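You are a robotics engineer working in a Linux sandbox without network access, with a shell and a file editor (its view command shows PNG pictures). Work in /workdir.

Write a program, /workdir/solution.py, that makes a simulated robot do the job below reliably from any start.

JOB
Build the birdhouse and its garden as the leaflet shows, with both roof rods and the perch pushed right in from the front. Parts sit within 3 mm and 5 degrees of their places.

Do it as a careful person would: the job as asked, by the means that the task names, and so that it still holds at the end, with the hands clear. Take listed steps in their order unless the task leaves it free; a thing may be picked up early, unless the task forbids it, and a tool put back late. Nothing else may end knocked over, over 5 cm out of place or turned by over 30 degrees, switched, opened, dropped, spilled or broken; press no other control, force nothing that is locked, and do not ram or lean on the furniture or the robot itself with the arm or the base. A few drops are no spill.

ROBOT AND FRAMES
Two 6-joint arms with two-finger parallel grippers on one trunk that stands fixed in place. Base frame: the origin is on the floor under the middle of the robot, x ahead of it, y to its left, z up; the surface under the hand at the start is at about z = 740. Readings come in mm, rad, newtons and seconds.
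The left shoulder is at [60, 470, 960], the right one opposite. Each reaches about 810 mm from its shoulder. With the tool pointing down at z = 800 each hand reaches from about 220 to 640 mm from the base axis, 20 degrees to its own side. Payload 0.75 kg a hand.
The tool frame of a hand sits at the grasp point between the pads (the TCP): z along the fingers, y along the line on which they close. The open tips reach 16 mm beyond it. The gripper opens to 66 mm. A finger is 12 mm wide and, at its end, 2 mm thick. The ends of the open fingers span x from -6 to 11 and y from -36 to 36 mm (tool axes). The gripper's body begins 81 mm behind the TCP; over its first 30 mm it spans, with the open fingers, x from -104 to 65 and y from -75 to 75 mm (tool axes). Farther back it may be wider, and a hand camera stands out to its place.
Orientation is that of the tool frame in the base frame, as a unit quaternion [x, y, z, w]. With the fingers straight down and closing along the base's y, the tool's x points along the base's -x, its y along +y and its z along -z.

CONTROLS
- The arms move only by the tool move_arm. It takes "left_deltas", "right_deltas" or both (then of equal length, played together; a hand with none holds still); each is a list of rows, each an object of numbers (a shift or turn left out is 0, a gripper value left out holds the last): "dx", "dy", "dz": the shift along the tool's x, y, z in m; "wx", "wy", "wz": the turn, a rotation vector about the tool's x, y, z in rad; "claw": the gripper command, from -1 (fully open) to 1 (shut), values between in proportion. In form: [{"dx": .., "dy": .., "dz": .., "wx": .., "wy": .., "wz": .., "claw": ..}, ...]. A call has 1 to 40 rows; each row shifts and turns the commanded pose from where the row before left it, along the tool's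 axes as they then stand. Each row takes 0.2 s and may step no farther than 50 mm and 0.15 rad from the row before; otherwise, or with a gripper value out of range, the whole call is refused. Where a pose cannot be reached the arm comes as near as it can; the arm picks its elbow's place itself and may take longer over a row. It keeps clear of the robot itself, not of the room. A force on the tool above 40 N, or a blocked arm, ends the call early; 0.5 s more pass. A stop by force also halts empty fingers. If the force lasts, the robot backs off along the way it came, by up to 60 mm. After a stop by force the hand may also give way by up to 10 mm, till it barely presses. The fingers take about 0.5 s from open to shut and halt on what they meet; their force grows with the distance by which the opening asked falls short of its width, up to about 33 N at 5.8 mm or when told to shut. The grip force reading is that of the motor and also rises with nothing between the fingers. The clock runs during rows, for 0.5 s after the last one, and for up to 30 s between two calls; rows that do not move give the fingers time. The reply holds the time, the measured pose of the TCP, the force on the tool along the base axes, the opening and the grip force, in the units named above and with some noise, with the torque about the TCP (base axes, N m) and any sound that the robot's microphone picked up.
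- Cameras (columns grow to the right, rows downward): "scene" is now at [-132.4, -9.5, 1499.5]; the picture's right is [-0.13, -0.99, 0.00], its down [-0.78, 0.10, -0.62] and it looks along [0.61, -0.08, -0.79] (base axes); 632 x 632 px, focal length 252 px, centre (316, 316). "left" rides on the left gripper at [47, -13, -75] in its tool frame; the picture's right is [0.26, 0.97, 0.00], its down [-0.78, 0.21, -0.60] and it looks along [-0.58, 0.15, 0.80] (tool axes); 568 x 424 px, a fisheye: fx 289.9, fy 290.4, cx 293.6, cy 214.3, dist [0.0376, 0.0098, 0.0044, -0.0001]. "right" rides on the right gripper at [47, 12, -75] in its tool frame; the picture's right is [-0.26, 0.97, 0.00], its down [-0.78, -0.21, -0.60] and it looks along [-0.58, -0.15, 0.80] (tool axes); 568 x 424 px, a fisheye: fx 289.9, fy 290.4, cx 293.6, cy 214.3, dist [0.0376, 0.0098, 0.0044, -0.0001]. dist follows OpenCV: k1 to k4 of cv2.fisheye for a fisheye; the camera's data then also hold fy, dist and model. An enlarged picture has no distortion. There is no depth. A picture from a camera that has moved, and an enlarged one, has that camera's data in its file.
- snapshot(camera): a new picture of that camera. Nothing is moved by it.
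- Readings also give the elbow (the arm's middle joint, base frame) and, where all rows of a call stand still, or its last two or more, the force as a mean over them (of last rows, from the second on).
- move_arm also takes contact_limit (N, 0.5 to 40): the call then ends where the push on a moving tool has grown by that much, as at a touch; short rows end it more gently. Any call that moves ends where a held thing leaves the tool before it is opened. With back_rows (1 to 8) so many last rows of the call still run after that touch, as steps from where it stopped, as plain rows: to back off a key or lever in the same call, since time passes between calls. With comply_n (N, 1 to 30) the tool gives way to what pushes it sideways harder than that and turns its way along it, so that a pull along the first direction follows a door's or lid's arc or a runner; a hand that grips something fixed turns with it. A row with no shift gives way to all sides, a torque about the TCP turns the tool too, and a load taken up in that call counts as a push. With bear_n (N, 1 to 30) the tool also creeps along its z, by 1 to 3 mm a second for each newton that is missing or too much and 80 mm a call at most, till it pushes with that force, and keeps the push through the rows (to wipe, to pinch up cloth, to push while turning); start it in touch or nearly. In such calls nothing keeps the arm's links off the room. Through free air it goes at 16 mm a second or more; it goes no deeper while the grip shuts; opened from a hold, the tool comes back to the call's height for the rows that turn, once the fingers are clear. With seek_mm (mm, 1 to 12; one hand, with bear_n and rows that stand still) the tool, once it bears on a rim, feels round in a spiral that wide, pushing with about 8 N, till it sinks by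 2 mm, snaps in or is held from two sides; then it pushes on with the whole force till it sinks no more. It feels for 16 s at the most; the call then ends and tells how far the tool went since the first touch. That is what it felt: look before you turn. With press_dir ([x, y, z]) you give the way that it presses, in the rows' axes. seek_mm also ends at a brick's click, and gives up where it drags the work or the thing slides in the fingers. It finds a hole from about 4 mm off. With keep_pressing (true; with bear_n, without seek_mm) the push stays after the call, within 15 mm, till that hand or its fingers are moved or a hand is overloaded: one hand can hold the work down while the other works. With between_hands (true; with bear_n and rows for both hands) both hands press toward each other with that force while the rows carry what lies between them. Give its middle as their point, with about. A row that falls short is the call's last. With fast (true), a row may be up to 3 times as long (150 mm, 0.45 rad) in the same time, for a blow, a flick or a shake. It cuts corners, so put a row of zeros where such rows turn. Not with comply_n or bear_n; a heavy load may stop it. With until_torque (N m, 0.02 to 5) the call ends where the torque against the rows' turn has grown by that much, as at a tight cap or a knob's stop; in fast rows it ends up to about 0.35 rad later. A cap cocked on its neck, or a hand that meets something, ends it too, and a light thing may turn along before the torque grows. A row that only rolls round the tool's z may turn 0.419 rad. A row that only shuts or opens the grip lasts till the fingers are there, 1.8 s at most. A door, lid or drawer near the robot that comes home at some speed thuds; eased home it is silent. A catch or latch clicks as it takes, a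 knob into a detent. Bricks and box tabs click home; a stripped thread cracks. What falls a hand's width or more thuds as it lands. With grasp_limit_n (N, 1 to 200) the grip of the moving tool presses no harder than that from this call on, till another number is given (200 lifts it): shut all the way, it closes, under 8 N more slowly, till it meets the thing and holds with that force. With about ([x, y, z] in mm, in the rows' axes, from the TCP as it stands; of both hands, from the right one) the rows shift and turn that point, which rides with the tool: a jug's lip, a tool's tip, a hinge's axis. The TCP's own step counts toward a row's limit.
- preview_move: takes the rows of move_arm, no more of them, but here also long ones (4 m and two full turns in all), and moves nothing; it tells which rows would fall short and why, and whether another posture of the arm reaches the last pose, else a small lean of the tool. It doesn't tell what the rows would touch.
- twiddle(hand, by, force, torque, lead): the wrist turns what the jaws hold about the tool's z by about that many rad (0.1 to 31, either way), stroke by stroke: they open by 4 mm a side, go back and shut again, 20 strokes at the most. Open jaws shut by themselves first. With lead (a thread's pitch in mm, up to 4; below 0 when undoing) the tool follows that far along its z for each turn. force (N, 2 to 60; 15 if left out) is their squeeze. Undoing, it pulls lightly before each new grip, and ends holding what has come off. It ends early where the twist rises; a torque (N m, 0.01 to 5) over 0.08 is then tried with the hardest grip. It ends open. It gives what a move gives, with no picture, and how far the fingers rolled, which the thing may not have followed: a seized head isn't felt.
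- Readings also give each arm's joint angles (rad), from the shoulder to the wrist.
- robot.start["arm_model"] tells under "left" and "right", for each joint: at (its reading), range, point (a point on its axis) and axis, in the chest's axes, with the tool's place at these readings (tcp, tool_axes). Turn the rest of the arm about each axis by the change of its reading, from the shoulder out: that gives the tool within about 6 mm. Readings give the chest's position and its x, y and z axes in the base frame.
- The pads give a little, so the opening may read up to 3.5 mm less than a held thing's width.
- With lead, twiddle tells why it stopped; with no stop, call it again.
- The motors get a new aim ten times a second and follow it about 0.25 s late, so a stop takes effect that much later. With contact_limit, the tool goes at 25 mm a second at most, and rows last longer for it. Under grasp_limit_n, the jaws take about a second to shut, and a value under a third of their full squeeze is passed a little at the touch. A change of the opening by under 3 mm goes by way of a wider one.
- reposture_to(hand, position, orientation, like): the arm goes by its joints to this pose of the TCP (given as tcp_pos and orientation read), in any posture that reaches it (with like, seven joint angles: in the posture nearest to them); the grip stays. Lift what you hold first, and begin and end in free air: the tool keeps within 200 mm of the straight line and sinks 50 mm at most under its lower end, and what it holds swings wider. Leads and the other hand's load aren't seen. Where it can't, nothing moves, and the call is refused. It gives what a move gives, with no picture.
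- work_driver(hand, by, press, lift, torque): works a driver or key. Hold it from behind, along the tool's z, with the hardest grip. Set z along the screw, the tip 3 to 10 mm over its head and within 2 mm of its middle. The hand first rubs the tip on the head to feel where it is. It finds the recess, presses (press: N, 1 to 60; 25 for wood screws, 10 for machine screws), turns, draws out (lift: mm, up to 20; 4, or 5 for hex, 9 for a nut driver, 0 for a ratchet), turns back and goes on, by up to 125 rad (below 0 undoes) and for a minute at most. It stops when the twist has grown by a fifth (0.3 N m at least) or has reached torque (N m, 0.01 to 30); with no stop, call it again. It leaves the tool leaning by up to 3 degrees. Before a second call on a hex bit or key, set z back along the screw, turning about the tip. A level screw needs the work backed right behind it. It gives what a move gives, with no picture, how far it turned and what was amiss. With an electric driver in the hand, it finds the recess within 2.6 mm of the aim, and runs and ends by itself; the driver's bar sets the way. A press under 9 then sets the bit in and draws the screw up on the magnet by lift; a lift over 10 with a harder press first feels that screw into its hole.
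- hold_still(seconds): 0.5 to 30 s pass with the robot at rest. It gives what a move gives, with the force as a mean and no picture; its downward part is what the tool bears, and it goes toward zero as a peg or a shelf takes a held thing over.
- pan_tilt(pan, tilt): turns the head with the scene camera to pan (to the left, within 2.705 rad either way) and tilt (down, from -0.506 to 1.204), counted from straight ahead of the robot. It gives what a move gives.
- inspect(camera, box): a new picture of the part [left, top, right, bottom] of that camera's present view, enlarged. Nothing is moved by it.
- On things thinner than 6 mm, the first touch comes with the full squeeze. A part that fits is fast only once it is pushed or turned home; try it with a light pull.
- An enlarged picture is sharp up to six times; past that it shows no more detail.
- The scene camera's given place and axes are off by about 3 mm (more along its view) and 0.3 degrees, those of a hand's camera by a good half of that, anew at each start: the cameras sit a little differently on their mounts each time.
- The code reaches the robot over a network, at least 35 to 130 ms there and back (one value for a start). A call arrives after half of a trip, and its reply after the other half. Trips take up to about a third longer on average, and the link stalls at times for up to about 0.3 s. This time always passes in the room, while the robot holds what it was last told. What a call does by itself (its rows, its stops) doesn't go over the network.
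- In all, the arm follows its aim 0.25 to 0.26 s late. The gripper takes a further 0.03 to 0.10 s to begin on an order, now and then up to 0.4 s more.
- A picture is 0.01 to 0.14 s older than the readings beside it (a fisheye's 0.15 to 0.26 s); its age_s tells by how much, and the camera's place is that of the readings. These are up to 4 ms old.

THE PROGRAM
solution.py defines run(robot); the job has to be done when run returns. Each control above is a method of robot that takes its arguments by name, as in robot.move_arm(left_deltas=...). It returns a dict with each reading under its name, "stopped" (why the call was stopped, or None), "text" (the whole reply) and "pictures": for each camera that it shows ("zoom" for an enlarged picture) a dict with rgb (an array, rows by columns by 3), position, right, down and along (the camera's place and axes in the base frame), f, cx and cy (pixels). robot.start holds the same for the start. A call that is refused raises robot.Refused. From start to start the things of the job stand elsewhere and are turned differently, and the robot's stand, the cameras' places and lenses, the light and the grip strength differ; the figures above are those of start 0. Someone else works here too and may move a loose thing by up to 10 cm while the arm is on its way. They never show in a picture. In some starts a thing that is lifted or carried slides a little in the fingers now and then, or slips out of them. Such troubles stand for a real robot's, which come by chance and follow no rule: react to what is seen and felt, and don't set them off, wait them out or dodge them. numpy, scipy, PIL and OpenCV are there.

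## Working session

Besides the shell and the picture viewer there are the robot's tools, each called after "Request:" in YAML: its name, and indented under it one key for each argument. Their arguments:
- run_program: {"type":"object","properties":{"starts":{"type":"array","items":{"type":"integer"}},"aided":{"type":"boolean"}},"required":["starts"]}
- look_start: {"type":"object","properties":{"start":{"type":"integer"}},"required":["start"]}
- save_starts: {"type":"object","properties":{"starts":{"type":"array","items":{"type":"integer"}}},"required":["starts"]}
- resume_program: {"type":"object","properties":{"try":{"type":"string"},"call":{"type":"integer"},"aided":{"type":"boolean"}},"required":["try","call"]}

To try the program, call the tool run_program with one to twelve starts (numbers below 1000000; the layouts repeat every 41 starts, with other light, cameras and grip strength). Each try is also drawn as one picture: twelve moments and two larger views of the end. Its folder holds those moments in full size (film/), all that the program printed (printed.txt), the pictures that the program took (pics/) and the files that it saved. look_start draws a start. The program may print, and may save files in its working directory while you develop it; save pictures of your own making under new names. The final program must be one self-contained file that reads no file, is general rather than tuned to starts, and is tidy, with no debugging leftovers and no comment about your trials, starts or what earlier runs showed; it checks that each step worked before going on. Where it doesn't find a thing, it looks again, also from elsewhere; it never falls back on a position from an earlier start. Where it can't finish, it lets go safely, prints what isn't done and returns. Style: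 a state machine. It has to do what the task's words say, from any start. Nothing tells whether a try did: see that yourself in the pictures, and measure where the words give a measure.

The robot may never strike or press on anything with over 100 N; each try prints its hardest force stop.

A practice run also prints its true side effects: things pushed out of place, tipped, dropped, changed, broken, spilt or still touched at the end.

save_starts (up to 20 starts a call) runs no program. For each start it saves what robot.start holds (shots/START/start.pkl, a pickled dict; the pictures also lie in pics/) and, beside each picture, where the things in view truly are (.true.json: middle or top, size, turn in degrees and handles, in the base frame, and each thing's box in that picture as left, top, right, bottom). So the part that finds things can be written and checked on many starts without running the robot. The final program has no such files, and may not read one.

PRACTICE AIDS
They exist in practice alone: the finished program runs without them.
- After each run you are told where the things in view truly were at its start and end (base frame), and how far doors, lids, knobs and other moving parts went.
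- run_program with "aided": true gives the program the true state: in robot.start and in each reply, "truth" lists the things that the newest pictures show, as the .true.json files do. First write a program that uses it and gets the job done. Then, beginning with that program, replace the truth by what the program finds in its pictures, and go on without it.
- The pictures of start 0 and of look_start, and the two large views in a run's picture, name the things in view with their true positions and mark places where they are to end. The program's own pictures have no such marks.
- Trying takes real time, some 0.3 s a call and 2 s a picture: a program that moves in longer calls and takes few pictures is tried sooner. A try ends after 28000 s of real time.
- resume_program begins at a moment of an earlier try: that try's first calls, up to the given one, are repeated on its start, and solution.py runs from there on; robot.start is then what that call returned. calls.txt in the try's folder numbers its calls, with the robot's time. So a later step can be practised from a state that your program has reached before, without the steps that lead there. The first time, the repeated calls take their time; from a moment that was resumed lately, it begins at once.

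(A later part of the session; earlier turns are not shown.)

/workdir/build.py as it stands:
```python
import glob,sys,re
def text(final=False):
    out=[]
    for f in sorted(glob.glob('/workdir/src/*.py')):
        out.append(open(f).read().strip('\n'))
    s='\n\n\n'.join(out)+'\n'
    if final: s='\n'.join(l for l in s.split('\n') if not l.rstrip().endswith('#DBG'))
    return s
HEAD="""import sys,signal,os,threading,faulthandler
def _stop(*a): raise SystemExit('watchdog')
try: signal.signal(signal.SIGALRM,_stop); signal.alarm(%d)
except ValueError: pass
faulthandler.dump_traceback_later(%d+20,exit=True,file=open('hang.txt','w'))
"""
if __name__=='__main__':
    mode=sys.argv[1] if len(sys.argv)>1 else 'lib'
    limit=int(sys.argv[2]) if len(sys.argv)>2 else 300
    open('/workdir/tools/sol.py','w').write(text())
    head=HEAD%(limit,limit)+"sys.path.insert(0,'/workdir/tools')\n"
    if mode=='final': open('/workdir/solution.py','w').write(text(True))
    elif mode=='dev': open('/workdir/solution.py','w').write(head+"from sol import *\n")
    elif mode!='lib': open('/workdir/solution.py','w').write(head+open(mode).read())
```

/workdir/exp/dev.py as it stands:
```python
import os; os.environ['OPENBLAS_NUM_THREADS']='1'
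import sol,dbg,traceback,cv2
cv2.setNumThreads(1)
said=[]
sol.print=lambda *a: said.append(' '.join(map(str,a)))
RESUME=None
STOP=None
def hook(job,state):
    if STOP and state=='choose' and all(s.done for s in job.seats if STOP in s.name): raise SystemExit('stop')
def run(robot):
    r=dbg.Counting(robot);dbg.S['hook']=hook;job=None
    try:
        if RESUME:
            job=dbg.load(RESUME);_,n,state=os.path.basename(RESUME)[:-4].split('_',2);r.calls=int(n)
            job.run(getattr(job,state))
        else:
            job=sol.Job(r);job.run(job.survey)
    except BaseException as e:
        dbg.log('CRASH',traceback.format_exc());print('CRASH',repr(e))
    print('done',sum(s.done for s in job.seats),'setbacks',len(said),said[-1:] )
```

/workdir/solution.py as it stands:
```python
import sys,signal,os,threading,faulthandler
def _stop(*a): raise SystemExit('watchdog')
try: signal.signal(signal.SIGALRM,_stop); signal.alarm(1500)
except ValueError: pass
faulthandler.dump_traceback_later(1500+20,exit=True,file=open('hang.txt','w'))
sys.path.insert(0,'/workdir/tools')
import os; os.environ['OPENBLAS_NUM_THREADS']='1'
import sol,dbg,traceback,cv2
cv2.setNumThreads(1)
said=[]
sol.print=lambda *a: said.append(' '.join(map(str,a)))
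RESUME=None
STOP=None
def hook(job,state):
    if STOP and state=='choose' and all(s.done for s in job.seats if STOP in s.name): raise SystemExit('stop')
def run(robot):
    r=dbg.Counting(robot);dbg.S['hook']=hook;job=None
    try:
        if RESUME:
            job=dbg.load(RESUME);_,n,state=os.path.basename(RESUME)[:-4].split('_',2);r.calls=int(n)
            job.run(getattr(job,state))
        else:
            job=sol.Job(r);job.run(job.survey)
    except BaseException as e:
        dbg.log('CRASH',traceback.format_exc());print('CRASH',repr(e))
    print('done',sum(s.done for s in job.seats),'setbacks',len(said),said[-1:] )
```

```bash
cd /workdir && cat src/g_eyes.py src/h_hands.py
```

```text
# ---------------------------------------------------------------- looking

BASES = ["floor", *STOCK]
POSE_SLACK = np.array([0.12, 0.12, 0.12, 6])


def outline(*bodies):
    return np.vstack([carry(body.pose, body.shape.corners) for body in bodies])


def agreement(things):
    """The share of these things' edges that the last fit found."""
    return sum(thing.seen * thing.match for thing in things) / (sum(thing.seen for thing in things) + 3)


def play_of(thing):
    """How far a thing may have moved since it was last seen."""
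    if thing.name in BASES:
        return flat_doubt(2, 1)
    if thing.parent is None:
        return doubt((3, 3, 1), 5, thing.shape.middle)
    if thing.parent.name in BASES:
        return doubt(1 + thing.shape.axis * (0, 2, 0), 2 if thing.shape.axis.any() else (2.5, 1, 1))
    to_thing = adjoint(inverse(thing.local))
    return to_thing @ doubt((2, 1, 2), (1.5, 4, 1.5), PAD) @ to_thing.T


def stances(body):
    """The poses, but for place and heading, in which a thing may rest on its own."""
    if body.name in BASES:
        return shift(z=[TABLE_Z - body.shape.low[2]])
    frames = lying(body.shape)
    if KINDS[body.shape] is TULIP:
        frames = np.concatenate([frames, shift(z=[TABLE_Z - body.shape.low[2]] * 2)])
    return (shift(z=[0, 0, 10, 18])[:, None] @ frames).reshape(-1, 4, 4)


class Eyes:
    """Keeps the world's model in step with what the three cameras show."""

    def __init__(self, robot, world):
        self.robot, self.world = robot, world
        picture = robot.start["pictures"]["scene"]
        self.scene = Camera("scene", picture, None, picture_pose(picture))

    def view(self, camera, points, margin=12):
        reply = self.robot.inspect(camera=camera.name, box=camera.box(points, margin))
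        return View(reply["pictures"]["zoom"], camera)

    def overview(self):
        return self.view(self.scene, [(x, y, TABLE_Z) for x in (230, 800) for y in (-470, 560)])

    def look(self, thing, base, points, arms=(), margin=15):
        """Fits a thing, a base near it and the arms' hands to new pictures of these points."""
        views = [self.view(self.scene, points, margin + 25)] + [self.view(arm.camera, points, margin) for arm in arms]
        around = [] if base is None else [other for other in self.world.group(base) if other is not thing]
        doubts = {} if base is None else {base: play_of(base)}
        doubts.update({arm.hand: arm.hand_doubt() for arm in arms})
        doubts[thing] = play_of(thing)
        sought = list(doubts)
        doubts.update({other: doubt(0.35, (0.6 if other.shape.axis.any() else 2.2, 0.4, 0.4)) for other in around if other is not base})
        before, best = {body: body.local for body in doubts}, (0.4, None)
        for widen in (1, 3, 7):
            fit(self.world, views, [thing] + around,
                {body: covariance * (widen ** 2 if body in sought else 1) for body, covariance in doubts.items()})
            merit = min(agreement([thing]), agreement([thing] + around)) - 0.012 * widen
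            if merit > best[0]:
                best = (merit, {body: (body.local, body.covariance) for body in sought})
                for other in around:
                    other.sighted = other.pose if other.match > 0.55 or other.seen < 30 else None
            for body, local in before.items():
                body.local = local
            if merit > 0.72:
                break
        if best[1] is None:
            raise Unseen(thing)
        for body, (local, covariance) in best[1].items():
            body.local, body.covariance = local, covariance
        for arm in arms:
            arm.learn()

    def plausible(self, body, poses):
        """Which poses have the thing in front of the leaflet, and neither up in the air nor inside another."""
        world = self.world
        middles = place_of(poses, body.shape.middle)
        lowest = carry(poses, body.shape.outline_points(10))[..., 2].min(1)
        borne = lowest < TABLE_Z + 4
        for base in (world[name] for name in BASES if world[name].known and world[name] is not body):
            borne |= np.abs(base.shape.distance(carry(inverse(base.pose), np.c_[middles[:, :2], lowest]))) < 9
        others = [thing for thing in world.known() if body not in thing.chain()]
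        borne[borne] = clearance(body.shape, poses[borne], others, False) > -2.5
        return borne & (middles[:, :2] > WORK_LOW).all(1) & (middles[:, :2] < (world.far_edge + 30, WORK_HIGH[1])).all(1)

    def find(self, body, view):
        """Seeks a thing anywhere in a view by its colours, then tries the best places by its edges in close-ups."""
        world, before = self.world, (body.parent, body.local)
        body.parent, body.local = None, np.eye(4)
        things = world.group(body)
        search = Search(world, view, body, things)
        guesses = search.guesses(stances(body), 4000)
        homes = [world[holder].pose @ place for holder, load in STOCK.items() for _, shape, place in load
                 if SHAPES[shape] is body.shape and world[holder].known]
        guesses = np.concatenate([np.reshape(homes, (-1, 4, 4)), guesses])
        guesses = guesses[self.plausible(body, guesses)][:2500]
        leads = search.best(guesses, flat_doubt(body.shape.radius / 10, 10), 6) if len(guesses) else []
        log("find", body.name, [(int(a), round(float(c), 2), f[:3, 3].round().tolist(), int(heading(f) / DEG)) for a, c, f in leads[:3]])  #DBG
        frames = []
        for gain, share, frame in leads:
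            if gain > 0.6 * leads[0][0] and share > 0.25 and not any(np.allclose(frame, other, 0, POSE_SLACK) for other in frames):
                frames.append(frame)
        frames += [home for home in homes if any(norm(place_of(home - frame, body.shape.middle)) < 30 for frame in frames)]
        if frames and body.name == "floor":
            frames.insert(1, frames[0] @ turn(Z, np.pi))
        nominal = {thing: thing.local for thing in things}
        best, close_up, aim = (0.5, None, nominal), None, np.zeros(3)
        for frame in frames:
            for thing, local in {**nominal, body: frame}.items():
                thing.local = local
            if norm(body.middle - aim) > 30:
                if best[1] is not None:
                    continue
                close_up, aim = self.view(view.camera, outline(*things), 25), body.middle
            doubts = {thing: play_of(thing) for thing in things}
            doubts[body] = flat_doubt(body.shape.radius / 25, 3) if body.name in BASES else 2 * play_of(body)
            fit(world, [close_up], things, doubts)
            if agreement(things) > best[0] and self.plausible(body, body.pose[None])[0]:
                best = (agreement(things), close_up, {**nominal, body: body.local})
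        for thing, local in best[2].items():
            thing.local = local
        if best[1] is None:
            body.parent, body.local = before
        else:  #DBG
            log("found", body.name, body.middle, heading(body.pose) / DEG, best[0])  #DBG
        return best[1]

    def find_table(self, view):
        """Finds the table's near edge and the leaflet, which stands square to it."""
        xs, ys = np.arange(190, 860, 3), np.arange(-330, 360, 3)
        pixels = view.pixels(carry(inverse(self.scene.pose), shift(xs[:, None], ys, TABLE_Z)[..., :3, 3]))
        cloth, paper = view.likeness(pixels, CLOTH) - view.likeness(pixels, ROBOT), view.likeness(pixels, PRINT) - 0.45
        near = np.argmin(np.cumsum(cloth.mean(1) - 0.3)[xs < 420])
        far = np.argmin(np.cumsum(paper[:, np.abs(ys) < 150].mean(1))[:-6])
        middle = np.argmax(np.convolve(paper[far + 1:far + 6].mean(0), np.ones(140), "same"))
        self.world.near_edge, self.world.far_edge = xs[near], xs[far] - 3
        self.world["leaflet"].local = shift(self.world.far_edge, ys[middle], TABLE_Z)
        log("table", xs[near], xs[far], ys[middle])  #DBG

    def survey(self):
        """Finds the table's edges, the floor and the holders, and levels the scene camera on them."""
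        world, view = self.world, self.overview()
        self.find_table(view)
        close_ups = [close_up for name in BASES if (close_up := self.find(world[name], view))]
        if len(close_ups) < 3:
            raise Setback("the kit is not to be seen")
        things = [thing for thing in world.known() if thing.name != "leaflet"]
        to_camera = adjoint(inverse(self.scene.pose) @ pose(outline(*things).mean(0)))
        doubts = {self.scene: to_camera @ doubt((0, 0, 4), (0.3, 0.3, 0)) @ to_camera.T}
        fit(world, close_ups, things, {**doubts, **{thing: play_of(thing) for thing in things}})

    def review(self):
        """Checks in an overview that the loose things are where they were, and seeks those that are not."""
        world, view = self.world, self.overview()
        for body in [thing for thing in world.things.values() if thing.parent is None and thing.name != "leaflet"]:
            if body.known:
                things, local = world.group(body), body.local
                note("quiet", True)  #DBG
                fit(world, [view], things, {body: play_of(body) / 4})
                note("quiet", False)  #DBG
                note("row", "review", (body.name, sum(thing.seen for thing in things), agreement(things)))  #DBG
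                moved, body.local = norm((body.local - local)[:3, 3]), local
                if sum(thing.seen for thing in things) < 6 or (agreement(things) > 0.45 and moved < 4):
                    continue
                log("review doubts", body.name, sum(thing.seen for thing in things), agreement(things), moved)  #DBG
            self.find(body, view)
# ---------------------------------------------------------------- handling

PECKS = 9
PUSHES = (2.5, 5, 9, 14)


class Bench:
    """The two arms and their eyes: the skills that the job is made of."""

    def __init__(self, robot):
        self.world = World()
        self.arms = left, right = Arm(robot, "left"), Arm(robot, "right")
        left.other, right.other = right, left
        self.world.links += [*left.limbs, *left.fingers, *right.limbs, *right.fingers]
        self.eyes = Eyes(robot, self.world)
        self.floor = self.world["floor"]

    def travel(self, arm, joints):
        if np.abs(joints - arm.joints).max() > 0.02:
            arm.follow(arm.paced(route(self.world, arm, joints), 36))

    def stand_aside(self, arm):
        """Draws an arm in and swings it out of the scene camera's view of the table."""
        self.travel(arm, np.array([0.45 * arm.sign, -0.45, 1.95, 0, 1.45, 0]))

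    def watch(self, arm, postures=()):
        """Sets an idle arm aside with its camera on the house, clear of the other arm in these postures."""
        ghosts = [ghost for joints in postures for ghost in arm.other.ghosts(joints)]
        joints = vantage(self.world, arm, place_of(self.floor.pose, (0, 10, 60)), 400, 1.8 * arm.sign, 0.5, more=ghosts)
        if np.abs(joints - arm.joints).max() > 0.15 or room(self.world, arm, arm.joints[None], ghosts)[0] < 10:
            self.travel(arm, joints)
        if arm.held is None and arm.gap < WIDEST - 5:
            arm.grip(WIDEST)

    def peer(self, arm, target, distance, elevation, roll=0.0):
        """Has a hand's camera look at a point from the side of its own shoulder."""
        toward = arm.shoulder[:3, 3] - target
        self.travel(arm, vantage(self.world, arm, target, distance, np.arctan2(toward[1], toward[0]), elevation, roll))

    def calibrate(self, arm):
        """Looks at the things on an arm's side in several postures, from high up at first."""
        far, near = ("wall holder", "garden holder") if arm.sign > 0 else ("roof holder", "rod rest")
        views = [("floor", 400, 1.0, 0), (far, 380, 1.1, 0.8), (near, 290, 1.4, -1.5), ("floor", 280, 1.1, 2.2)]
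        for name, *viewpoint in views[len(arm.sightings):]:
            base = self.world[name]
            points = outline(*self.world.group(base))
            self.peer(arm, points.mean(0), *viewpoint)
            self.eyes.look(base, base, points, [arm], 40)

    def examine(self, arm, part):
        """Looks at a thing that a hand is about to grip, with the base that it stands on or near."""
        if part is arm.other.held:
            return self.eyes.look(part, None, outline(part), self.arms)
        bases = [self.world[name] for name in BASES if self.world[name].known]
        distances = [base.shape.distance(carry(inverse(base.pose), [part.middle]))[0] for base in bases]
        base = part.parent or (bases[np.argmin(distances)] if min(distances) < 60 else None)
        return self.eyes.look(part, base, outline(part), [arm], 15 if base is None else 45)

    def grasp(self, plan):
        """Closes in on a thing, looking as often as is needed, and grips it."""
        arm, part = plan.arm, plan.part

        def pads_to_go():
            return place_of(part.pose @ plan.grip, PAD) - place_of(arm.hand.pose, PAD)

        def surprise():
            expected = pads_to_go()
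            self.examine(arm, part)
            log("  surprise", pads_to_go() - expected)  #DBG
            if norm(pads_to_go() - expected) > 20:
                raise Setback(f"the {part.name} has moved")
            return norm(pads_to_go() - expected)

        if plan.opening < arm.gap - 3:
            arm.grip(plan.opening)
        self.travel(arm, arm.solve(part.pose @ plan.grip @ shift(z=-STANDOFF), plan.flip))
        if abs(plan.opening - arm.gap) > 0.7:
            arm.grip(plan.opening)
        narrow = plan.opening - plan.width < 5
        if surprise() > (1.5 if narrow else 3):
            arm.glide(part.pose @ plan.grip @ shift(z=-14 if narrow else -32))
            surprise()
        tool = part.pose @ plan.grip
        arm.way_back = tool @ shift(z=-STANDOFF)
        if narrow:
            for aside in (0, 1.3, -1.3, 2.6, -2.6):
                arm.settle(tool @ shift(0, aside, -9), 1, 2)
                arm.press(tool @ shift(0, aside, 0.5), tool[:3, 2], 4, 0)
                if pads_to_go() @ tool[:3, 2] < 2.5:
                    break
        else:
            arm.settle(tool @ shift(z=-18 if part.shape.axis.any() else -28), min((plan.opening - plan.width) / 5, 2.2))
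            arm.settle(tool, 1.3)
        if norm(pads_to_go()) > 3.7:
            raise Setback(f"the fingers are held up short of the {part.name}")
        arm.grip(0)
        log("gripped", part.name, arm.gap, pads_to_go())  #DBG
        if not plan.width - 4 < arm.gap < plan.width + 2.5:
            raise Setback(f"the fingers missed the {part.name}")

    def take(self, plan):
        """Grips a part; the pads square it up between them."""
        arm, part = plan.arm, plan.part
        self.grasp(plan)
        offset = step_of(about(-PAD, inverse(arm.hand.pose) @ part.pose @ plan.grip)) * (1, 0, 1, 0, 1, 0)
        part.parent, part.local = arm.hand, about(PAD, nudge(offset)) @ inverse(plan.grip)
        arm.held, arm.way_back = part, None

    def draw_out(self, arm, way, distance):
        start = arm.hand.pose
        arm.glide(pose(14 * way) @ start, speed=6, gain=0)
        arm.glide(pose(distance * way) @ start)

    def hand_over(self, giving, held_out, taking):
        self.travel(giving.arm, held_out)
        self.take(taking)
        giving.arm.held = None
        self.let_go(giving.arm, giving.opening)
        self.watch(giving.arm)

    def bring(self, arm, seat, twin, flip):
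        """Carries the held part to where it hovers before its seat."""
        arm.held.local = arm.held.local @ inverse(twin)
        joints = arm.solve(seat.pose_at([seat.hover, 0]) @ inverse(arm.held.local), flip)
        self.watch(arm.other, joints)
        self.travel(arm, joints[0])

    def oversee(self, part, seat):
        """Looks at a part and its seat with all cameras that have them in view."""
        points = np.vstack([outline(part), carry(seat.pose_at(0), part.shape.corners)])
        arms = [arm for arm in self.arms if arm.held is part or unit(place_of(inverse(arm.camera.pose), part.middle))[2] > 0.6]
        self.eyes.look(part, seat.base, points, arms, max(60 - part.shape.radius, 15))
        log("  miss", seat.name, np.array(seat.miss(part.pose, KINDS[part.shape].noses)) / (1, 1, DEG), step_of(inverse(seat.pose_at(0)) @ part.pose) / np.repeat([1, DEG], 3), "pad", place_of(inverse(part.local), PAD))  #DBG

    def insert(self, arm, seat):
        """Pecks the held part through each narrow place of its way in, then pushes it home."""
        part, tries = arm.held, Counter()

        def tool(depth):
            return seat.pose_at(depth) @ inverse(part.local)

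        def miss():
            return seat.miss(part.pose, KINDS[part.shape].noses)

        def look():
            self.oversee(part, seat)
            arm.way_back = tool(seat.hover)
            return part.middle

        def line_up(depth, tolerance):
            for _ in range(3):
                out, aside, turned_by = miss()
                if abs(out - depth) > 2.2 or aside > tolerance or turned_by > 1.2 * tolerance * DEG:
                    arm.glide(tool(depth), speed=14 if out > depth + 20 else 7, gain=0.5)

        seen_at = look()
        if miss()[0] > seat.gates[0] and miss()[1] > 4:
            line_up(max(miss()[0], seat.hover - 6), 4)
        while tries[None] < len(PUSHES):
            gate = next((gate for gate in seat.gates if miss()[0] > gate - 1.7), None)
            tries[gate] += 1
            if gate is None:
                arm.press(tool(-PUSHES[tries[None] - 1]), seat.way, 6, 0.3)
                seen_at = look()
                if miss()[0] < 0.9:
                    return
                continue
            if tries[gate] > PECKS:
                raise Setback(f"the {part.name} does not go in")
            if tries[gate] > 1:
                arm.glide(pose(seat.way * (gate + 3 - miss()[0])) @ arm.hand.pose, speed=7, gain=0)
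            if tries[gate] > 1 or miss()[0] > gate + 1:
                line_up(gate + 3, 2)
                if tries[gate] > 1 or norm(part.middle - seen_at) > 24:
                    seen_at = look()
                line_up(gate + 3, 0.7)
            arm.press(tool(gate - 5), seat.way, 4, 0.3)
            log("  peck", gate, tries[gate], np.array(miss()) / (1, 1, DEG))  #DBG
            if seat.way[2] < 0.5:
                seen_at = look()

    def let_go(self, arm, gap, base=None):
        """Takes the push off, opens the fingers to a gap and draws them back."""
        if arm.held is not None:
            arm.held.attach(base)
            arm.held = None
        arm.follow(arm.joints[None], 0, comply_n=30)
        arm.grip(gap)
        arm.way_back = arm.hand.pose @ shift(z=-STANDOFF)
        self.back_off(arm)

    def back_off(self, arm):
        goal, arm.way_back = arm.way_back, None
        if goal is not None:
            arm.glide(goal)

    def drag(self, plan):
        """Slides the floor along a way, looking every few centimetres how it follows."""
        arm, floor = plan.arm, self.floor
        self.grasp(plan)
        arm.way_back = None
        for piece in np.array_split(plan.seat, (len(plan.seat) + 2) // 3):
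            hold = flattened(inverse(floor.pose) @ arm.hand.pose @ inverse(plan.grip)) @ plan.grip
            arm.glide(*(piece @ hold), speed=10, gain=0)
            lag = (piece[-1] @ hold - arm.hand.pose)[:2, 3]
            if 4 < norm(lag) < 18:
                arm.glide(shift(*lag) @ piece[-1] @ hold, speed=10, gain=0)
            floor.local = floor.pose @ flattened(inverse(floor.pose) @ arm.hand.pose @ inverse(hold))
            self.eyes.look(floor, floor, outline(floor), [arm])
            log("  dragged", floor.pose[:2, 3], heading(floor.pose) / DEG, "off", step_of(inverse(piece[-1]) @ floor.pose) / np.repeat([1, DEG], 3))  #DBG
            if arm.gap < plan.width - 4:
                raise Setback("the floor slipped from the fingers")
        self.let_go(arm, plan.opening)
```

```bash
cd /workdir && cat src/i_job.py; cat tools/dbg.py; cat tools/lg.py
```

```text
# ---------------------------------------------------------------- the job

EASY = 2.5
MOST_SETBACKS, MOST_DRAGS, MOST_STATES = 7, 14, 400


class Job:
    """The state machine. Each state is a method that returns the next one; a setback leads to `recover`."""

    def __init__(self, robot):
        self.bench = Bench(robot)
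        self.world, self.arms, self.eyes = self.bench.world, self.bench.arms, self.bench.eyes
        self.steps = leaflet_steps(self.world["floor"])
        self.seats = [seat for step in self.steps for seat in step]
        self.plan, self.trouble, self.failures = None, None, []
        self.counts = Counter()
        self.bearable = -1

    def run(self, state):
        for _ in range(MOST_STATES):
            note("state", self, state.__name__)  #DBG
            try:
                state = state()
            except Setback as trouble:
                print(f"{state.__name__}: {trouble}")
                log("SETBACK", state.__name__, trouble)  #DBG
                self.counts["setbacks"] += 1
                self.trouble, state = trouble, self.recover
            if state is None or self.counts["setbacks"] > MOST_SETBACKS:
                break
        self.finish()

    def parts_for(self, seat):
        if seat.part is not None:
            return [seat.part]
        return [part for part in self.world.things.values()
                if part.shape is seat.shape and all(other.part is not part for other in self.seats)]

    def work(self):
        """The open seats in their order, each with a part for it."""
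        pairs = {}
        for seat in self.seats:
            if not seat.done:
                pairs[next(part for part in self.parts_for(seat) if part not in pairs)] = seat
        return list(pairs.items())

    def choices(self):
        """The parts and open seats of the leaflet's present step."""
        step = next((step for step in self.steps if not all(seat.done for seat in step)), [])
        return [(part, seat) for seat in step if not seat.done for part in self.parts_for(seat)]

    def forget(self, thing):
        thing.parent = thing.local = None
        self.unseat(thing)

    def unseat(self, part):
        for seat in self.seats:
            if seat.part is part:
                seat.part, seat.done = None, False

    def make_room(self):
        plan = self.plan
        self.bench.watch(plan.arm.other, plan.arm.solve(pick_stages(plan.part.pose @ plan.grip), plan.flip))

    def survey(self):
        for arm in self.arms:
            self.bench.stand_aside(arm)
        self.eyes.survey()
        self.counts["surveys"] += 1
        return self.choose

    def calibrate(self):
        for arm in self.arms:
            self.bench.stand_aside(arm.other)
            self.bench.calibrate(arm)
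        self.counts["calibrations"] += 1
        return self.choose

    def choose(self):
        """Decides what to move next."""
        self.plan = None
        if not self.counts["surveys"]:
            return self.survey
        self.eyes.review()
        choices = [(part, seat) for part, seat in self.choices() if part.known]
        if not all(self.world[name].known for name in BASES) or len(choices) < len(self.choices()):
            return self.seek
        if not choices:
            return self.verify
        if not self.counts["calibrations"]:
            return self.calibrate
        self.plan = cheapest(plan_transfer(self.world, self.arms, *choice, self.failures) for choice in choices)
        if self.bearable < np.inf and (self.plan is None or self.plan.cost > self.bearable):
            return self.arrange
        if self.plan is None or self.plan.cost > HANDOVER_COST + 0.5:
            self.plan = cheapest([self.plan] + [plan_relay(self.world, self.arms, *choice, self.failures) for choice in choices])
        if self.plan is None:
            raise Setback(f"no hand can bring the {choices[0][0].name} to its place")
        return self.pick

    def seek(self):
        """Looks for missing things with the arms out of the way, then from the hands' cameras."""
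        wanted = [self.world[name] for name in BASES] + [part for part, _ in self.choices()]
        for arm in self.arms:
            self.bench.stand_aside(arm)
        self.eyes.review()
        for arm, y in itertools.product(self.arms, (280, 40)):
            if all(thing.known for thing in wanted):
                break
            target = np.array([self.world.near_edge + 220, y * arm.sign, TABLE_Z])
            self.bench.stand_aside(arm.other)
            self.bench.peer(arm, target, 400, 1.2, RANDOM.uniform(-1, 1))
            view = self.eyes.view(arm.camera, [target], 250)
            for thing in wanted:
                if thing.local is None:
                    self.eyes.find(thing, view)
        for thing in wanted:
            if not thing.known:
                raise Setback(f"the {thing.name} is nowhere to be seen")
        return self.choose

    def arrange(self):
        """Slides the floor toward where the hands reach the coming seats, clearing tulips from its way first."""
        way, tulips = plan_drag(self.world, self.arms, self.work())
        self.plan = cheapest(plan_parking(self.world, self.arms, tulip, self.failures) for tulip in tulips)
        if self.plan is not None:
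            return self.pick
        if not tulips and self.counts["drags"] < MOST_DRAGS:
            self.plan = plan_leg(self.world, self.arms, way, self.failures)
        if self.plan is None:
            self.bearable = np.inf
            return self.choose
        self.counts["drags"] += 1
        note("plan", self.plan)  #DBG
        self.make_room()
        self.bench.drag(self.plan)
        self.bearable = EASY if len(self.plan.seat) == len(way) else -1
        return self.choose

    def pick(self):
        plan = self.plan
        note("plan", plan)  #DBG
        self.make_room()
        self.bench.take(plan)
        if plan.seat.part is not plan.part:
            self.bench.draw_out(plan.arm, Z, LIFT)
            return self.bring
        self.unseat(plan.part)
        self.counts[plan.seat] += 1
        out, aside, turned_by = plan.seat.miss(plan.part.pose, KINDS[plan.part.shape].noses)
        if aside < 3 and turned_by < 8 * DEG and self.counts[plan.seat] % 3 and not plan.passes_on:
            return self.place
        self.bench.draw_out(plan.arm, plan.seat.way, max(plan.seat.hover - out, 15))
        return self.bring

    def bring(self):
        plan = self.plan
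        placing = None if plan.passes_on else plan_placing(self.world, plan.arm, plan.seat)
        if placing is None:
            return self.pass_on
        self.bench.bring(plan.arm, plan.seat, *placing)
        return self.place

    def pass_on(self):
        """Gives the part to the other hand, which can bring it to its seat."""
        giving = self.plan._replace(grip=inverse(self.plan.part.local))
        placing = {arm: rate_placing(arm, giving.seat, self.world.obstacles(giving.part)) for arm in self.arms}
        taking, held_out = plan_handover(self.world, giving, placing, True)
        if taking is None:
            raise Setback(f"the {giving.part.name} cannot go in as it is held")
        note("plan", taking)  #DBG
        try:
            self.bench.hand_over(giving, held_out, taking)
        finally:
            if taking.arm.held is not None:
                self.plan = taking
        return self.bring

    def place(self):
        plan = self.plan
        self.bench.insert(plan.arm, plan.seat)
        plan.seat.part = plan.part
        self.bench.let_go(plan.arm, min(plan.width + 6, plan.opening), plan.seat.base)
        return self.check

    def check(self):
        """Looks whether the part sits, and whether the boards that the ridge does not yet tie still stand upright."""
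        seat = self.plan.seat
        self.bench.oversee(seat.part, seat)
        if seat not in self.seats:
            return self.choose
        standing = self.seats[:4] if seat in self.seats[:4] else []
        if not seat.holds(seat.part.pose, 2, 1.5 if standing else 3.5):
            raise Setback(f"the {seat.name} does not sit right")
        seat.part.local, seat.done = seat.local, True
        log("DONE", seat.name)  #DBG
        self.counts["setbacks"], self.bearable = 0, EASY
        for other in [other for other in standing if other.done and other is not seat]:
            if other.part.sighted is None or not other.holds(other.part.sighted, 2, 1.5):
                self.bench.oversee(other.part, other)
                other.done = other.holds(other.part.pose, 2, 1.5)
                log("LEANS", other.name, not other.done)  #DBG
        return self.choose

    def verify(self):
        """Looks the finished house over from both sides."""
        for arm in sorted(self.arms, key=lambda arm: norm(arm.hand.pose[:3, 3] - self.world["floor"].middle)):
            self.bench.watch(arm)
        return None

    def recover(self):
        """Gets the hand out of where it is and forgets what has turned out wrong."""
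        plan, bench = self.plan, self.bench
        if isinstance(self.trouble, Unseen) and all(arm.held is not self.trouble.thing for arm in self.arms):
            self.counts[self.trouble.thing] += 1
            if self.counts[self.trouble.thing] % 2 == 0:
                self.forget(self.trouble.thing)
        if plan is None:
            return self.choose
        arm = plan.arm
        self.failures.append(plan)
        if arm.held is not None and arm.gap < plan.width - 4:
            self.forget(arm.held)
            arm.held = None
        for each in self.arms:
            if each.held is None and each.shut:
                bench.let_go(each, each.gap + 4.5)
            bench.back_off(each)
        if arm.held is not None:
            self.eyes.review()
            return self.bring
        self.plan = None
        bench.stand_aside(arm)
        return self.choose

    def finish(self):
        """Takes the hands clear and tells what is not done."""
        for arm in self.arms:
            try:
                self.bench.back_off(arm)
                self.bench.stand_aside(arm)
            except Setback as trouble:
                print(f"finish: {trouble}")
        missing = [seat.name for seat in self.seats if not seat.done]
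        print("Not done: " + ", ".join(missing) + "." if missing else "The birdhouse and its garden are built.")


def run(robot):
    job = Job(robot)
    job.run(job.survey)
import os,pickle,time,numpy as np,cv2,io
S=dict(n=0,dir='dbg',dump=True,echo=False,t0=time.time(),last=None,draw=True,clock=0.0)
np.set_printoptions(precision=2,suppress=True,linewidth=200)
def fmt(a):
    if isinstance(a,(float,np.floating)): return '%.2f'%a
    return str(a)
def log(*a):
    s='[%4.0f %4.0f] '%(time.time()-S['t0'],S['clock'])+' '.join(fmt(x) for x in a)
    if S['echo']: print(s)
    else:
        with open('log.txt','a') as f: f.write(s+'\n')
class P(pickle.Pickler):
    def persistent_id(s,o):
        import sol
        if isinstance(o,Counting): return 'ROBOT'
        if isinstance(o,sol.Shape):
            for k,v in sol.SHAPES.items():
                if v is o: return k
    def reducer_override(s,o):
        import sol
        if isinstance(o,sol.View):
            return mkview,(cv2.imencode('.jpg',o.raw,[cv2.IMWRITE_JPEG_QUALITY,97,cv2.IMWRITE_JPEG_SAMPLING_FACTOR,cv2.IMWRITE_JPEG_SAMPLING_FACTOR_444])[1],o.focal,o.centre,o.camera)
        if isinstance(o,sol.Camera): o.lens={k:v for k,v in o.lens.items() if k!='rgb'}
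        return NotImplemented
def mkview(j,f,c,cam):
    import sol
    return sol.View(dict(rgb=cv2.imdecode(j,1),f=f,cx=c[0]+.5,cy=c[1]+.5),cam)
class U(pickle.Unpickler):
    def persistent_load(s,k):
        import sol
        return S.get('robot') if k=='ROBOT' else sol.SHAPES[k]
def load(f): return U(open(f,'rb')).load()
def save(f,o):
    with open(f,'wb') as h: P(h).dump(o)
def overlay(views,edges,support):
    ims=[];k=0
    for v,e in zip(views,edges):
        im=v.raw.copy()
        for p,n,s in zip(e.pixels,e.normals,support[k:k+len(e.pixels)]):
            t=n[::-1]*(1,-1)*1.2
            cv2.line(im,tuple(np.round((p-t)*16).astype(int)),tuple(np.round((p+t)*16).astype(int)),(0,0,255) if s>0.25 else (255,0,255) if s>0.08 else (255,0,0),1,cv2.LINE_AA,4)
        k+=len(e.pixels); ims.append(cv2.resize(im,(568,568),interpolation=cv2.INTER_AREA) if im.shape[:2]!=(568,568) else im)
    return np.hstack(ims)
def note(what,*a):
    import sol
    os.makedirs(S['dir'],exist_ok=True)
    if what=='fit':
        S['n']+=1;S['t']=time.process_time();S['before']={b:b.local for b in a[3]}
        if S['dump']: save('%s/%03d.pkl'%(S['dir'],S['n']),a)
    elif what=='fitted':
        world,views,things,doubts,edges,support,state,blocks=a
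        mv=[]
        for b,bl in zip(doubts,blocks):
            d=sol.step_of(sol.inverse(S['before'][b])@b.local)
            if sol.norm(state[bl])>1.5 or sol.norm(d[:3])>1: mv.append('%s %.1fmm %.1fd (%.1fs)'%(b.name,sol.norm(d[:3]),sol.norm(d[3:])/sol.DEG,sol.norm(state[bl])))
        log('  fit %d %.1fs'%(S['n'],time.process_time()-S['t']),' '.join('%s %d/%d%%'%(t.name,t.seen,t.match*100) for t in things if t.seen>0),'| moved',', '.join(mv))
        if S['draw']:
            im=overlay(views,edges,support);cv2.putText(im,str(S['n']),(4,16),0,0.6,(255,255,0),2);S['last']=im
            if S['dump']: cv2.imwrite('%s/%03d.jpg'%(S['dir'],S['n']),im[...,::-1],[cv2.IMWRITE_JPEG_QUALITY,90])
    elif what=='save': save('%s/%s.pkl'%(S['dir'],a[0]),a[1])
    elif what=='row':
        with open('%s/%s.rows'%(S['dir'],a[0]),'ab') as f: pickle.dump(a[1],f)
    elif what=='clock': S['clock']=a[0]
def rows(f):
    out=[]
    with open(f,'rb') as h:
        while True:
            try: out.append(pickle.load(h))
            except EOFError: return out
def wire(W,v,scale=1.0):
    import sol
    n=(v.size*scale).astype(int)
    u=np.stack(np.meshgrid(np.arange(n[0]),np.arange(n[1])),-1).reshape(-1,2)
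    d,k=W.cast(v.camera.pose[:3,3],v.rays((u+1.0)/scale-.5));k=k.reshape(n[::-1]);d=np.minimum(d.reshape(n[::-1]),3000)
    im=cv2.resize(v.raw,tuple(n),interpolation=cv2.INTER_CUBIC)
    e=(k!=np.roll(k,1,0))|(k!=np.roll(k,1,1))|(cv2.Laplacian(d,-1)>d/v.focal/scale*0.7)
    im[e]=(im[e]*0.4+np.array((0,0,150))).astype(np.uint8);return im
_note=note
def note(what,*a):
    if what=='reply':
        for l in a[0]['text'].split('\n'):
            if l.strip() and not l.startswith(('left_','right_','clock','chest','head pan','left joints','right joints')): log('  SAYS',l[:300])
    else: _note(what,*a)
_note2=note
def note(what,*a):
    import sol
    if what=='quiet': S['quiet']=a[0]
    elif what in('fit','fitted') and S.get('quiet'): pass
    elif what=='plan': log('  plan',plantext(a[0]))
    elif what=='state':
        r=S.get('robot');n=r.calls if r else 0
        log('STATE',a[1],'call',n);os.makedirs(S['dir'],exist_ok=True)
        save('%s/job_%03d_%s.pkl'%(S['dir'],n,a[1]),a[0])
        if S.get('hook'): S['hook'](*a)
    else: _note2(what,*a)
def plantext(p):
    import sol
    if p is None: return 'NONE'
    t=p.part.pose@p.grip
    return '%s -> %s %s cost %.1f pad %s z %s xz %.1f flip %d'%(p.part.name,p.seat.name if hasattr(p.seat,'name') else len(p.seat),p.arm.side,p.cost,sol.place_of(p.grip,sol.PAD).round(),t[:3,2],t[2,0],p.flip)
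class Counting:
    def __init__(s,r,calls=0): s.r=r;s.calls=calls;S['robot']=s
    def __getattr__(s,k):
        v=getattr(s.r,k)
        if k in('start','Refused') or not callable(v): return v
        def f(**kw):
            s.calls+=1
            return v(**kw)
        return f
# lg.py RUN_START regex [t0 t1] [width]   (sim clock range), e.g. lg.py 018_6 'miss|peck' 340 436
import sys,re
r,k=sys.argv[1].split('_');pat=sys.argv[2]
t0,t1=(float(sys.argv[3]),float(sys.argv[4])) if len(sys.argv)>4 else (-1,1e9)
w=int(sys.argv[5]) if len(sys.argv)>5 else 140
AB=[('entrance gable','EG'),('plain gable','PG'),('second ','2'),('first ','1'),('roof panel','RP'),('glide off by','g'),(' holder','H'),(' tulip','T'),('right','R'),('left','L')]
for l in open(f'/workdir/runs/{r}_start{k}/log.txt'):
    m=re.match(r'\[ *(\d+) +(\d+)\] *(.*)',l)
    if not m:
        if 'CRASH' in pat: print(l.rstrip()[:w])
        continue
    if t0<=int(m[2])<=t1 and re.search(pat,m[3]):
        s=re.sub(r' +',' ',m[3]).replace('[ ','[').replace(' ]',']')
        s=re.sub(r'-?\d+\.\d+',lambda x:'%.1f'%float(x[0]) if not re.search('found|find|review',m[3]) else x[0],s)
        for a,b in AB: s=s.replace(a,b)
        print(m[2],s[:w])
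```

```bash
cd /workdir && python3 build.py exp/dev.py 3600 && ls v | head -50; nproc; df -h /workdir | tail -1; du -sh runs
```

```text
a.png
b.png
2
/dev/vda        252G  2.1G   80G   3% /
687M	runs
```

Request:
run_program:
  starts: [6,14,19,1,0,9]

```text
start 6: the program ran to its end; ended at 774 s after 593 calls; force stops 0; side effects: none; picture: runs/019_start6/film.png
truly, at the start (base frame, mm): birdhouse floor middle [457.0, 7.0, 749.0], turned -91.0 degrees; plain gable middle [501.0, 414.0, 818.0], turned -1.0 degrees; entrance gable middle [500.0, 357.0, 818.0], turned -1.0 degrees; side wall middle [498.0, 306.0, 796.0], turned -1.0 degrees; roof panel middle [528.0, -186.0, 787.0], turned 178.0 degrees; side wall middle [497.0, 252.0, 796.0], turned -1.0 degrees; roof panel middle [531.0, -240.0, 787.0], turned 178.0 degrees; ridge board middle [525.0, -133.0, 771.0], turned 3.0 degrees; picket fence middle [294.0, 184.0, 770.0], turned 5.0 degrees; wooden tulip middle [485.0, 151.0, 767.0], turned -179.0 degrees; picket fence middle [299.0, 135.0, 770.0], turned 5.0 degrees; wooden tulip middle [324.0, 384.0, 767.0], turned 61.0 degrees; roof rod middle [344.0, -187.0, 765.0], turned 9.0 degrees; roof rod middle [299.0, -194.0, 765.0], turned 9.0 degrees; perch middle [388.0, -181.0, 765.0], turned 9.0 degrees; garden holder middle [292.0, 209.0, 747.0], turned -85.0 degrees
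truly, at the end (base frame, mm): birdhouse floor middle [346.0, 7.0, 749.0], turned -89.0 degrees; plain gable middle [423.0, 8.0, 821.0], turned 91.0 degrees; entrance gable middle [326.0, 7.0, 821.0], turned -89.0 degrees; side wall middle [376.0, 60.0, 799.0], turned 1.0 degrees; roof panel middle [376.0, 46.0, 868.0], turned 91.0 degrees; side wall middle [377.0, -44.0, 799.0], turned 1.0 degrees; roof panel middle [377.0, -30.0, 868.0], turned -89.0 degrees; ridge board middle [376.0, 8.0, 892.0], turned 1.0 degrees; picket fence middle [253.0, 54.0, 773.0], turned 91.0 degrees; wooden tulip middle [287.0, 66.0, 777.0], turned -126.0 degrees; picket fence middle [254.0, -42.0, 773.0], turned 91.0 degrees; wooden tulip middle [289.0, -54.0, 777.0], turned 170.0 degrees; roof rod middle [366.0, -35.0, 873.0], turned -89.0 degrees; roof rod middle [365.0, 50.0, 873.0], turned -89.0 degrees; perch middle [308.0, 7.0, 801.0], turned 90.0 degrees
done 14 setbacks 1 ['The birdhouse and its garden are built.']

start 14: the program ran to its end; ended at 873 s after 631 calls; force stops 0; side effects: none; picture: runs/019_start14/film.png
truly, at the start (base frame, mm): birdhouse floor middle [526.0, 0.0, 749.0], turned -90.0 degrees; plain gable middle [589.0, 379.0, 818.0], turned -9.0 degrees; entrance gable middle [580.0, 323.0, 818.0], turned -9.0 degrees; side wall middle [571.0, 272.0, 796.0], turned -9.0 degrees; roof panel middle [574.0, -197.0, 787.0], turned -172.0 degrees; side wall middle [562.0, 219.0, 796.0], turned -9.0 degrees; roof panel middle [586.0, -249.0, 787.0], turned -172.0 degrees; ridge board middle [562.0, -144.0, 771.0], turned 13.0 degrees; picket fence middle [396.0, 278.0, 770.0], turned -2.0 degrees; wooden tulip middle [322.0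, 152.0, 767.0], turned -26.0 degrees; picket fence middle [395.0, 228.0, 770.0], turned -2.0 degrees; wooden tulip middle [457.0, 462.0, 767.0], turned 44.0 degrees; roof rod middle [367.0, -186.0, 765.0], turned -3.0 degrees; roof rod middle [322.0, -184.0, 765.0], turned -3.0 degrees; perch middle [412.0, -189.0, 765.0], turned -3.0 degrees; rod rest middle [366.0, -190.0, 754.0], turned -3.0 degrees
truly, at the end (base frame, mm): birdhouse floor middle [422.0, 56.0, 749.0], turned -99.0 degrees; plain gable middle [498.0, 44.0, 821.0], turned -99.0 degrees; entrance gable middle [402.0, 59.0, 821.0], turned -99.0 degrees; roof panel middle [446.0, 13.0, 868.0], turned -99.0 degrees; side wall middle [444.0, 0.0, 799.0], turned -9.0 degrees; roof panel middle [458.0, 89.0, 868.0], turned 81.0 degrees; ridge board middle [452.0, 51.0, 892.0], turned -9.0 degrees; picket fence middle [323.0, 23.0, 773.0], turned -99.0 degrees; wooden tulip middle [374.0, 124.0, 777.0], turned -113.0 degrees; picket fence middle [338.0, 118.0, 773.0], turned -99.0 degrees; wooden tulip middle [355.0, 6.0, 777.0], turned 168.0 degrees; roof rod middle [447.0, 95.0, 873.0], turned -99.0 degrees; roof rod middle [434.0, 11.0, 873.0], turned -99.0 degrees; perch middle [384.0, 62.0, 801.0], turned 80.0 degrees; garden holder middle [398.0, 303.0, 747.0], turned -92.0 degrees
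done 14 setbacks 1 ['The birdhouse and its garden are built.']

start 19: the program ran to its end; ended at 895 s after 696 calls; force stops 0; side effects: none; picture: runs/019_start19/film.png
truly, at the start (base frame, mm): birdhouse floor middle [461.0, -27.0, 749.0], turned -104.0 degrees; plain gable middle [520.0, 325.0, 818.0], turned -5.0 degrees; entrance gable middle [515.0, 268.0, 818.0], turned -5.0 degrees; side wall middle [511.0, 217.0, 796.0], turned -5.0 degrees; roof panel middle [527.0, -252.0, 787.0], turned -176.0 degrees; side wall middle [506.0, 164.0, 796.0], turned -5.0 degrees; roof panel middle [536.0, -306.0, 787.0], turned -176.0 degrees; ridge board middle [519.0, -199.0, 771.0], turned 9.0 degrees; picket fence middle [375.0, 215.0, 770.0], turned 1.0 degrees; wooden tulip middle [264.0, 160.0, 767.0], turned -159.0 degrees; picket fence middle [376.0, 165.0, 770.0], turned 1.0 degrees; wooden tulip middle [678.0, 327.0, 767.0], turned 54.0 degrees; roof rod middle [338.0, -238.0, 765.0], turned 2.0 degrees; roof rod middle [293.0, -239.0, 765.0], turned 2.0 degrees; perch middle [370.0, -188.0, 756.0], turned -8.0 degrees; roof holder middle [527.0, -252.0, 749.0], turned -81.0 degrees
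truly, at the end (base frame, mm): birdhouse floor middle [351.0, 15.0, 749.0], turned -90.0 degrees; plain gable middle [428.0, 15.0, 821.0], turned -90.0 degrees; entrance gable middle [331.0, 15.0, 821.0], turned -90.0 degrees; side wall middle [381.0, 67.0, 799.0], turned 0.0 degrees; roof panel middle [381.0, 53.0, 868.0], turned 90.0 degrees; side wall middle [381.0, -37.0, 799.0], turned 0.0 degrees; roof panel middle [380.0, -23.0, 868.0], turned -90.0 degrees; ridge board middle [381.0, 15.0, 892.0], turned 0.0 degrees; picket fence middle [375.0, 215.0, 770.0], turned 1.0 degrees; wooden tulip middle [264.0, 160.0, 767.0], turned -159.0 degrees; picket fence middle [376.0, 165.0, 770.0], turned 1.0 degrees; wooden tulip middle [678.0, 327.0, 767.0], turned 54.0 degrees; roof rod middle [370.0, 58.0, 873.0], turned -91.0 degrees; roof rod middle [368.0, -27.0, 873.0], turned -90.0 degrees; perch middle [312.0, 16.0, 801.0], turned -92.0 degrees
done 10 setbacks 10 ['Not done: left fence, right fence, pink tulip, yellow tulip.']

start 1: the program ran to its end; ended at 952 s after 695 calls; force stops 0; side effects: none; picture: runs/019_start1/film.png
truly, at the start (base frame, mm): birdhouse floor middle [515.0, 57.0, 749.0], turned 175.0 degrees; plain gable middle [509.0, 396.0, 818.0], turned 1.0 degrees; entrance gable middle [510.0, 339.0, 818.0], turned 1.0 degrees; side wall middle [512.0, 288.0, 796.0], turned 1.0 degrees; roof panel middle [524.0, -171.0, 787.0], turned 174.0 degrees; side wall middle [513.0, 234.0, 796.0], turned 1.0 degrees; roof panel middle [523.0, -225.0, 787.0], turned 174.0 degrees; ridge board middle [525.0, -117.0, 771.0], turned -1.0 degrees; picket fence middle [370.0, 296.0, 770.0], turned -3.0 degrees;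 wooden tulip middle [331.0, -17.0, 767.0], turned 163.0 degrees; picket fence middle [368.0, 246.0, 770.0], turned -3.0 degrees; wooden tulip middle [320.0, 127.0, 767.0], turned -107.0 degrees; roof rod middle [322.0, -171.0, 765.0], turned 3.0 degrees; roof rod middle [277.0, -173.0, 765.0], turned 3.0 degrees; perch middle [367.0, -170.0, 765.0], turned 3.0 degrees; rod rest middle [321.0, -175.0, 754.0], turned 3.0 degrees
truly, at the end (base frame, mm): birdhouse floor middle [358.0, 79.0, 749.0], turned -65.0 degrees; plain gable middle [428.0, 112.0, 821.0], turned -65.0 degrees; entrance gable middle [340.0, 71.0, 821.0], turned -65.0 degrees; side wall middle [364.0, 139.0, 799.0], turned 25.0 degrees; roof panel middle [402.0, 57.0, 868.0], turned -65.0 degrees; side wall middle [407.0, 45.0, 799.0], turned 25.0 degrees; roof panel middle [369.0, 127.0, 868.0], turned 115.0 degrees; ridge board middle [385.0, 92.0, 892.0], turned 25.0 degrees; picket fence middle [253.0, 84.0, 773.0], turned 115.0 degrees; wooden tulip middle [280.0, 109.0, 777.0], turned 100.0 degrees; picket fence middle [294.0, -4.0, 773.0], turned 115.0 degrees; wooden tulip middle [331.0, 0.0, 777.0], turned -151.0 degrees; roof rod middle [392.0, 49.0, 873.0], turned -65.0 degrees; roof rod middle [357.0, 125.0, 873.0], turned -65.0 degrees; perch middle [324.0, 63.0, 801.0], turned 115.0 degrees; garden holder middle [373.0, 320.0, 747.0], turned -93.0 degrees
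done 14 setbacks 1 ['The birdhouse and its garden are built.']

start 0: the program ran to its end; ended at 965 s after 690 calls; force stops 0; side effects: none; picture: runs/019_start0/film.png
truly, at the start (base frame, mm): birdhouse floor middle [500.0, -69.0, 749.0], turned -83.0 degrees; plain gable middle [515.0, 322.0, 818.0], turned 0.0 degrees; entrance gable middle [515.0, 264.0, 818.0], turned 0.0 degrees; side wall middle [514.0, 214.0, 796.0], turned 0.0 degrees; roof panel middle [518.0, -299.0, 787.0], turned 159.0 degrees; side wall middle [514.0, 160.0, 796.0], turned 0.0 degrees; roof panel middle [502.0, -351.0, 787.0], turned 159.0 degrees; ridge board middle [533.0, -247.0, 771.0], turned -17.0 degrees; picket fence middle [352.0, 193.0, 770.0], turned -4.0 degrees; wooden tulip middle [566.0, 69.0, 767.0], turned -84.0 degrees; picket fence middle [348.0, 143.0, 770.0], turned -4.0 degrees; wooden tulip middle [286.0, -4.0, 767.0], turned 74.0 degrees; roof rod middle [316.0, -275.0, 765.0], turned -2.0 degrees; roof rod middle [271.0, -273.0, 765.0], turned -2.0 degrees; perch middle [361.0, -278.0, 765.0], turned -2.0 degrees; garden holder middle [353.0, 218.0, 747.0], turned -94.0 degrees
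truly, at the end (base frame, mm): birdhouse floor middle [344.0, 12.0, 749.0], turned -83.0 degrees; plain gable middle [421.0, 21.0, 821.0], turned -83.0 degrees; entrance gable middle [324.0, 9.0, 821.0], turned -83.0 degrees; side wall middle [368.0, 67.0, 799.0], turned 7.0 degrees; roof panel middle [379.0, -23.0, 868.0], turned -83.0 degrees; side wall middle [380.0, -36.0, 799.0], turned 7.0 degrees; roof panel middle [370.0, 53.0, 868.0], turned 97.0 degrees; ridge board middle [374.0, 16.0, 892.0], turned 7.0 degrees; picket fence middle [246.0, 48.0, 773.0], turned 97.0 degrees; wooden tulip middle [280.0, 64.0, 777.0], turned -57.0 degrees; picket fence middle [258.0, -47.0, 773.0], turned 97.0 degrees; wooden tulip middle [294.0, -55.0, 777.0], turned -149.0 degrees; roof rod middle [367.0, -28.0, 873.0], turned -83.0 degrees; roof rod middle [357.0, 56.0, 873.0], turned -83.0 degrees; perch middle [306.0, 7.0, 801.0], turned 101.0 degrees
done 14 setbacks 3 ['The birdhouse and its garden are built.']

start 9: the program ran to its end; ended at 628 s after 449 calls; force stops 0; side effects: none; picture: runs/019_start9/film.png
truly, at the start (base frame, mm): birdhouse floor middle [468.0, 115.0, 749.0], turned -99.0 degrees; plain gable middle [521.0, 460.0, 818.0], turned -3.0 degrees; entrance gable middle [518.0, 403.0, 818.0], turned -3.0 degrees; side wall middle [516.0, 352.0, 796.0], turned -3.0 degrees; roof panel middle [530.0, -126.0, 787.0], turned 179.0 degrees; side wall middle [513.0, 298.0, 796.0], turned -3.0 degrees; roof panel middle [534.0, -180.0, 787.0], turned 179.0 degrees; ridge board middle [527.0, -72.0, 771.0], turned 4.0 degrees; picket fence middle [371.0, 325.0, 770.0], turned 0.0 degrees; wooden tulip middle [293.0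, 221.0, 767.0], turned -155.0 degrees; picket fence middle [371.0, 275.0, 770.0], turned 0.0 degrees; wooden tulip middle [279.0, 330.0, 767.0], turned -15.0 degrees; roof rod middle [323.0, -140.0, 765.0], turned 5.0 degrees; roof rod middle [278.0, -144.0, 765.0], turned 5.0 degrees; perch middle [389.0, -112.0, 756.0], turned -72.0 degrees; rod rest middle [323.0, -144.0, 754.0], turned 5.0 degrees
truly, at the end (base frame, mm): birdhouse floor middle [370.0, 98.0, 749.0], turned -54.0 degrees; plain gable middle [432.0, 144.0, 821.0], turned -54.0 degrees; entrance gable middle [354.0, 86.0, 821.0], turned -54.0 degrees; side wall middle [364.0, 157.0, 799.0], turned 37.0 degrees; roof panel middle [417.0, 85.0, 868.0], turned -53.0 degrees; side wall middle [425.0, 74.0, 799.0], turned 36.0 degrees; roof panel middle [372.0, 146.0, 868.0], turned 127.0 degrees; ridge board middle [394.0, 115.0, 892.0], turned 36.0 degrees; picket fence middle [371.0, 325.0, 770.0], turned 0.0 degrees; wooden tulip middle [293.0, 221.0, 767.0], turned -155.0 degrees; picket fence middle [371.0, 275.0, 770.0], turned 0.0 degrees; wooden tulip middle [279.0, 330.0, 767.0], turned -15.0 degrees; roof rod middle [360.0, 143.0, 873.0], turned -53.0 degrees; roof rod middle [410.0, 75.0, 873.0], turned -53.0 degrees; perch middle [314.0, 95.0, 764.0], turned -85.0 degrees; garden holder middle [371.0, 350.0, 747.0], turned -90.0 degrees
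done 9 setbacks 9 ['Not done: perch, left fence, right fence, pink tulip, yellow tulip.']
```

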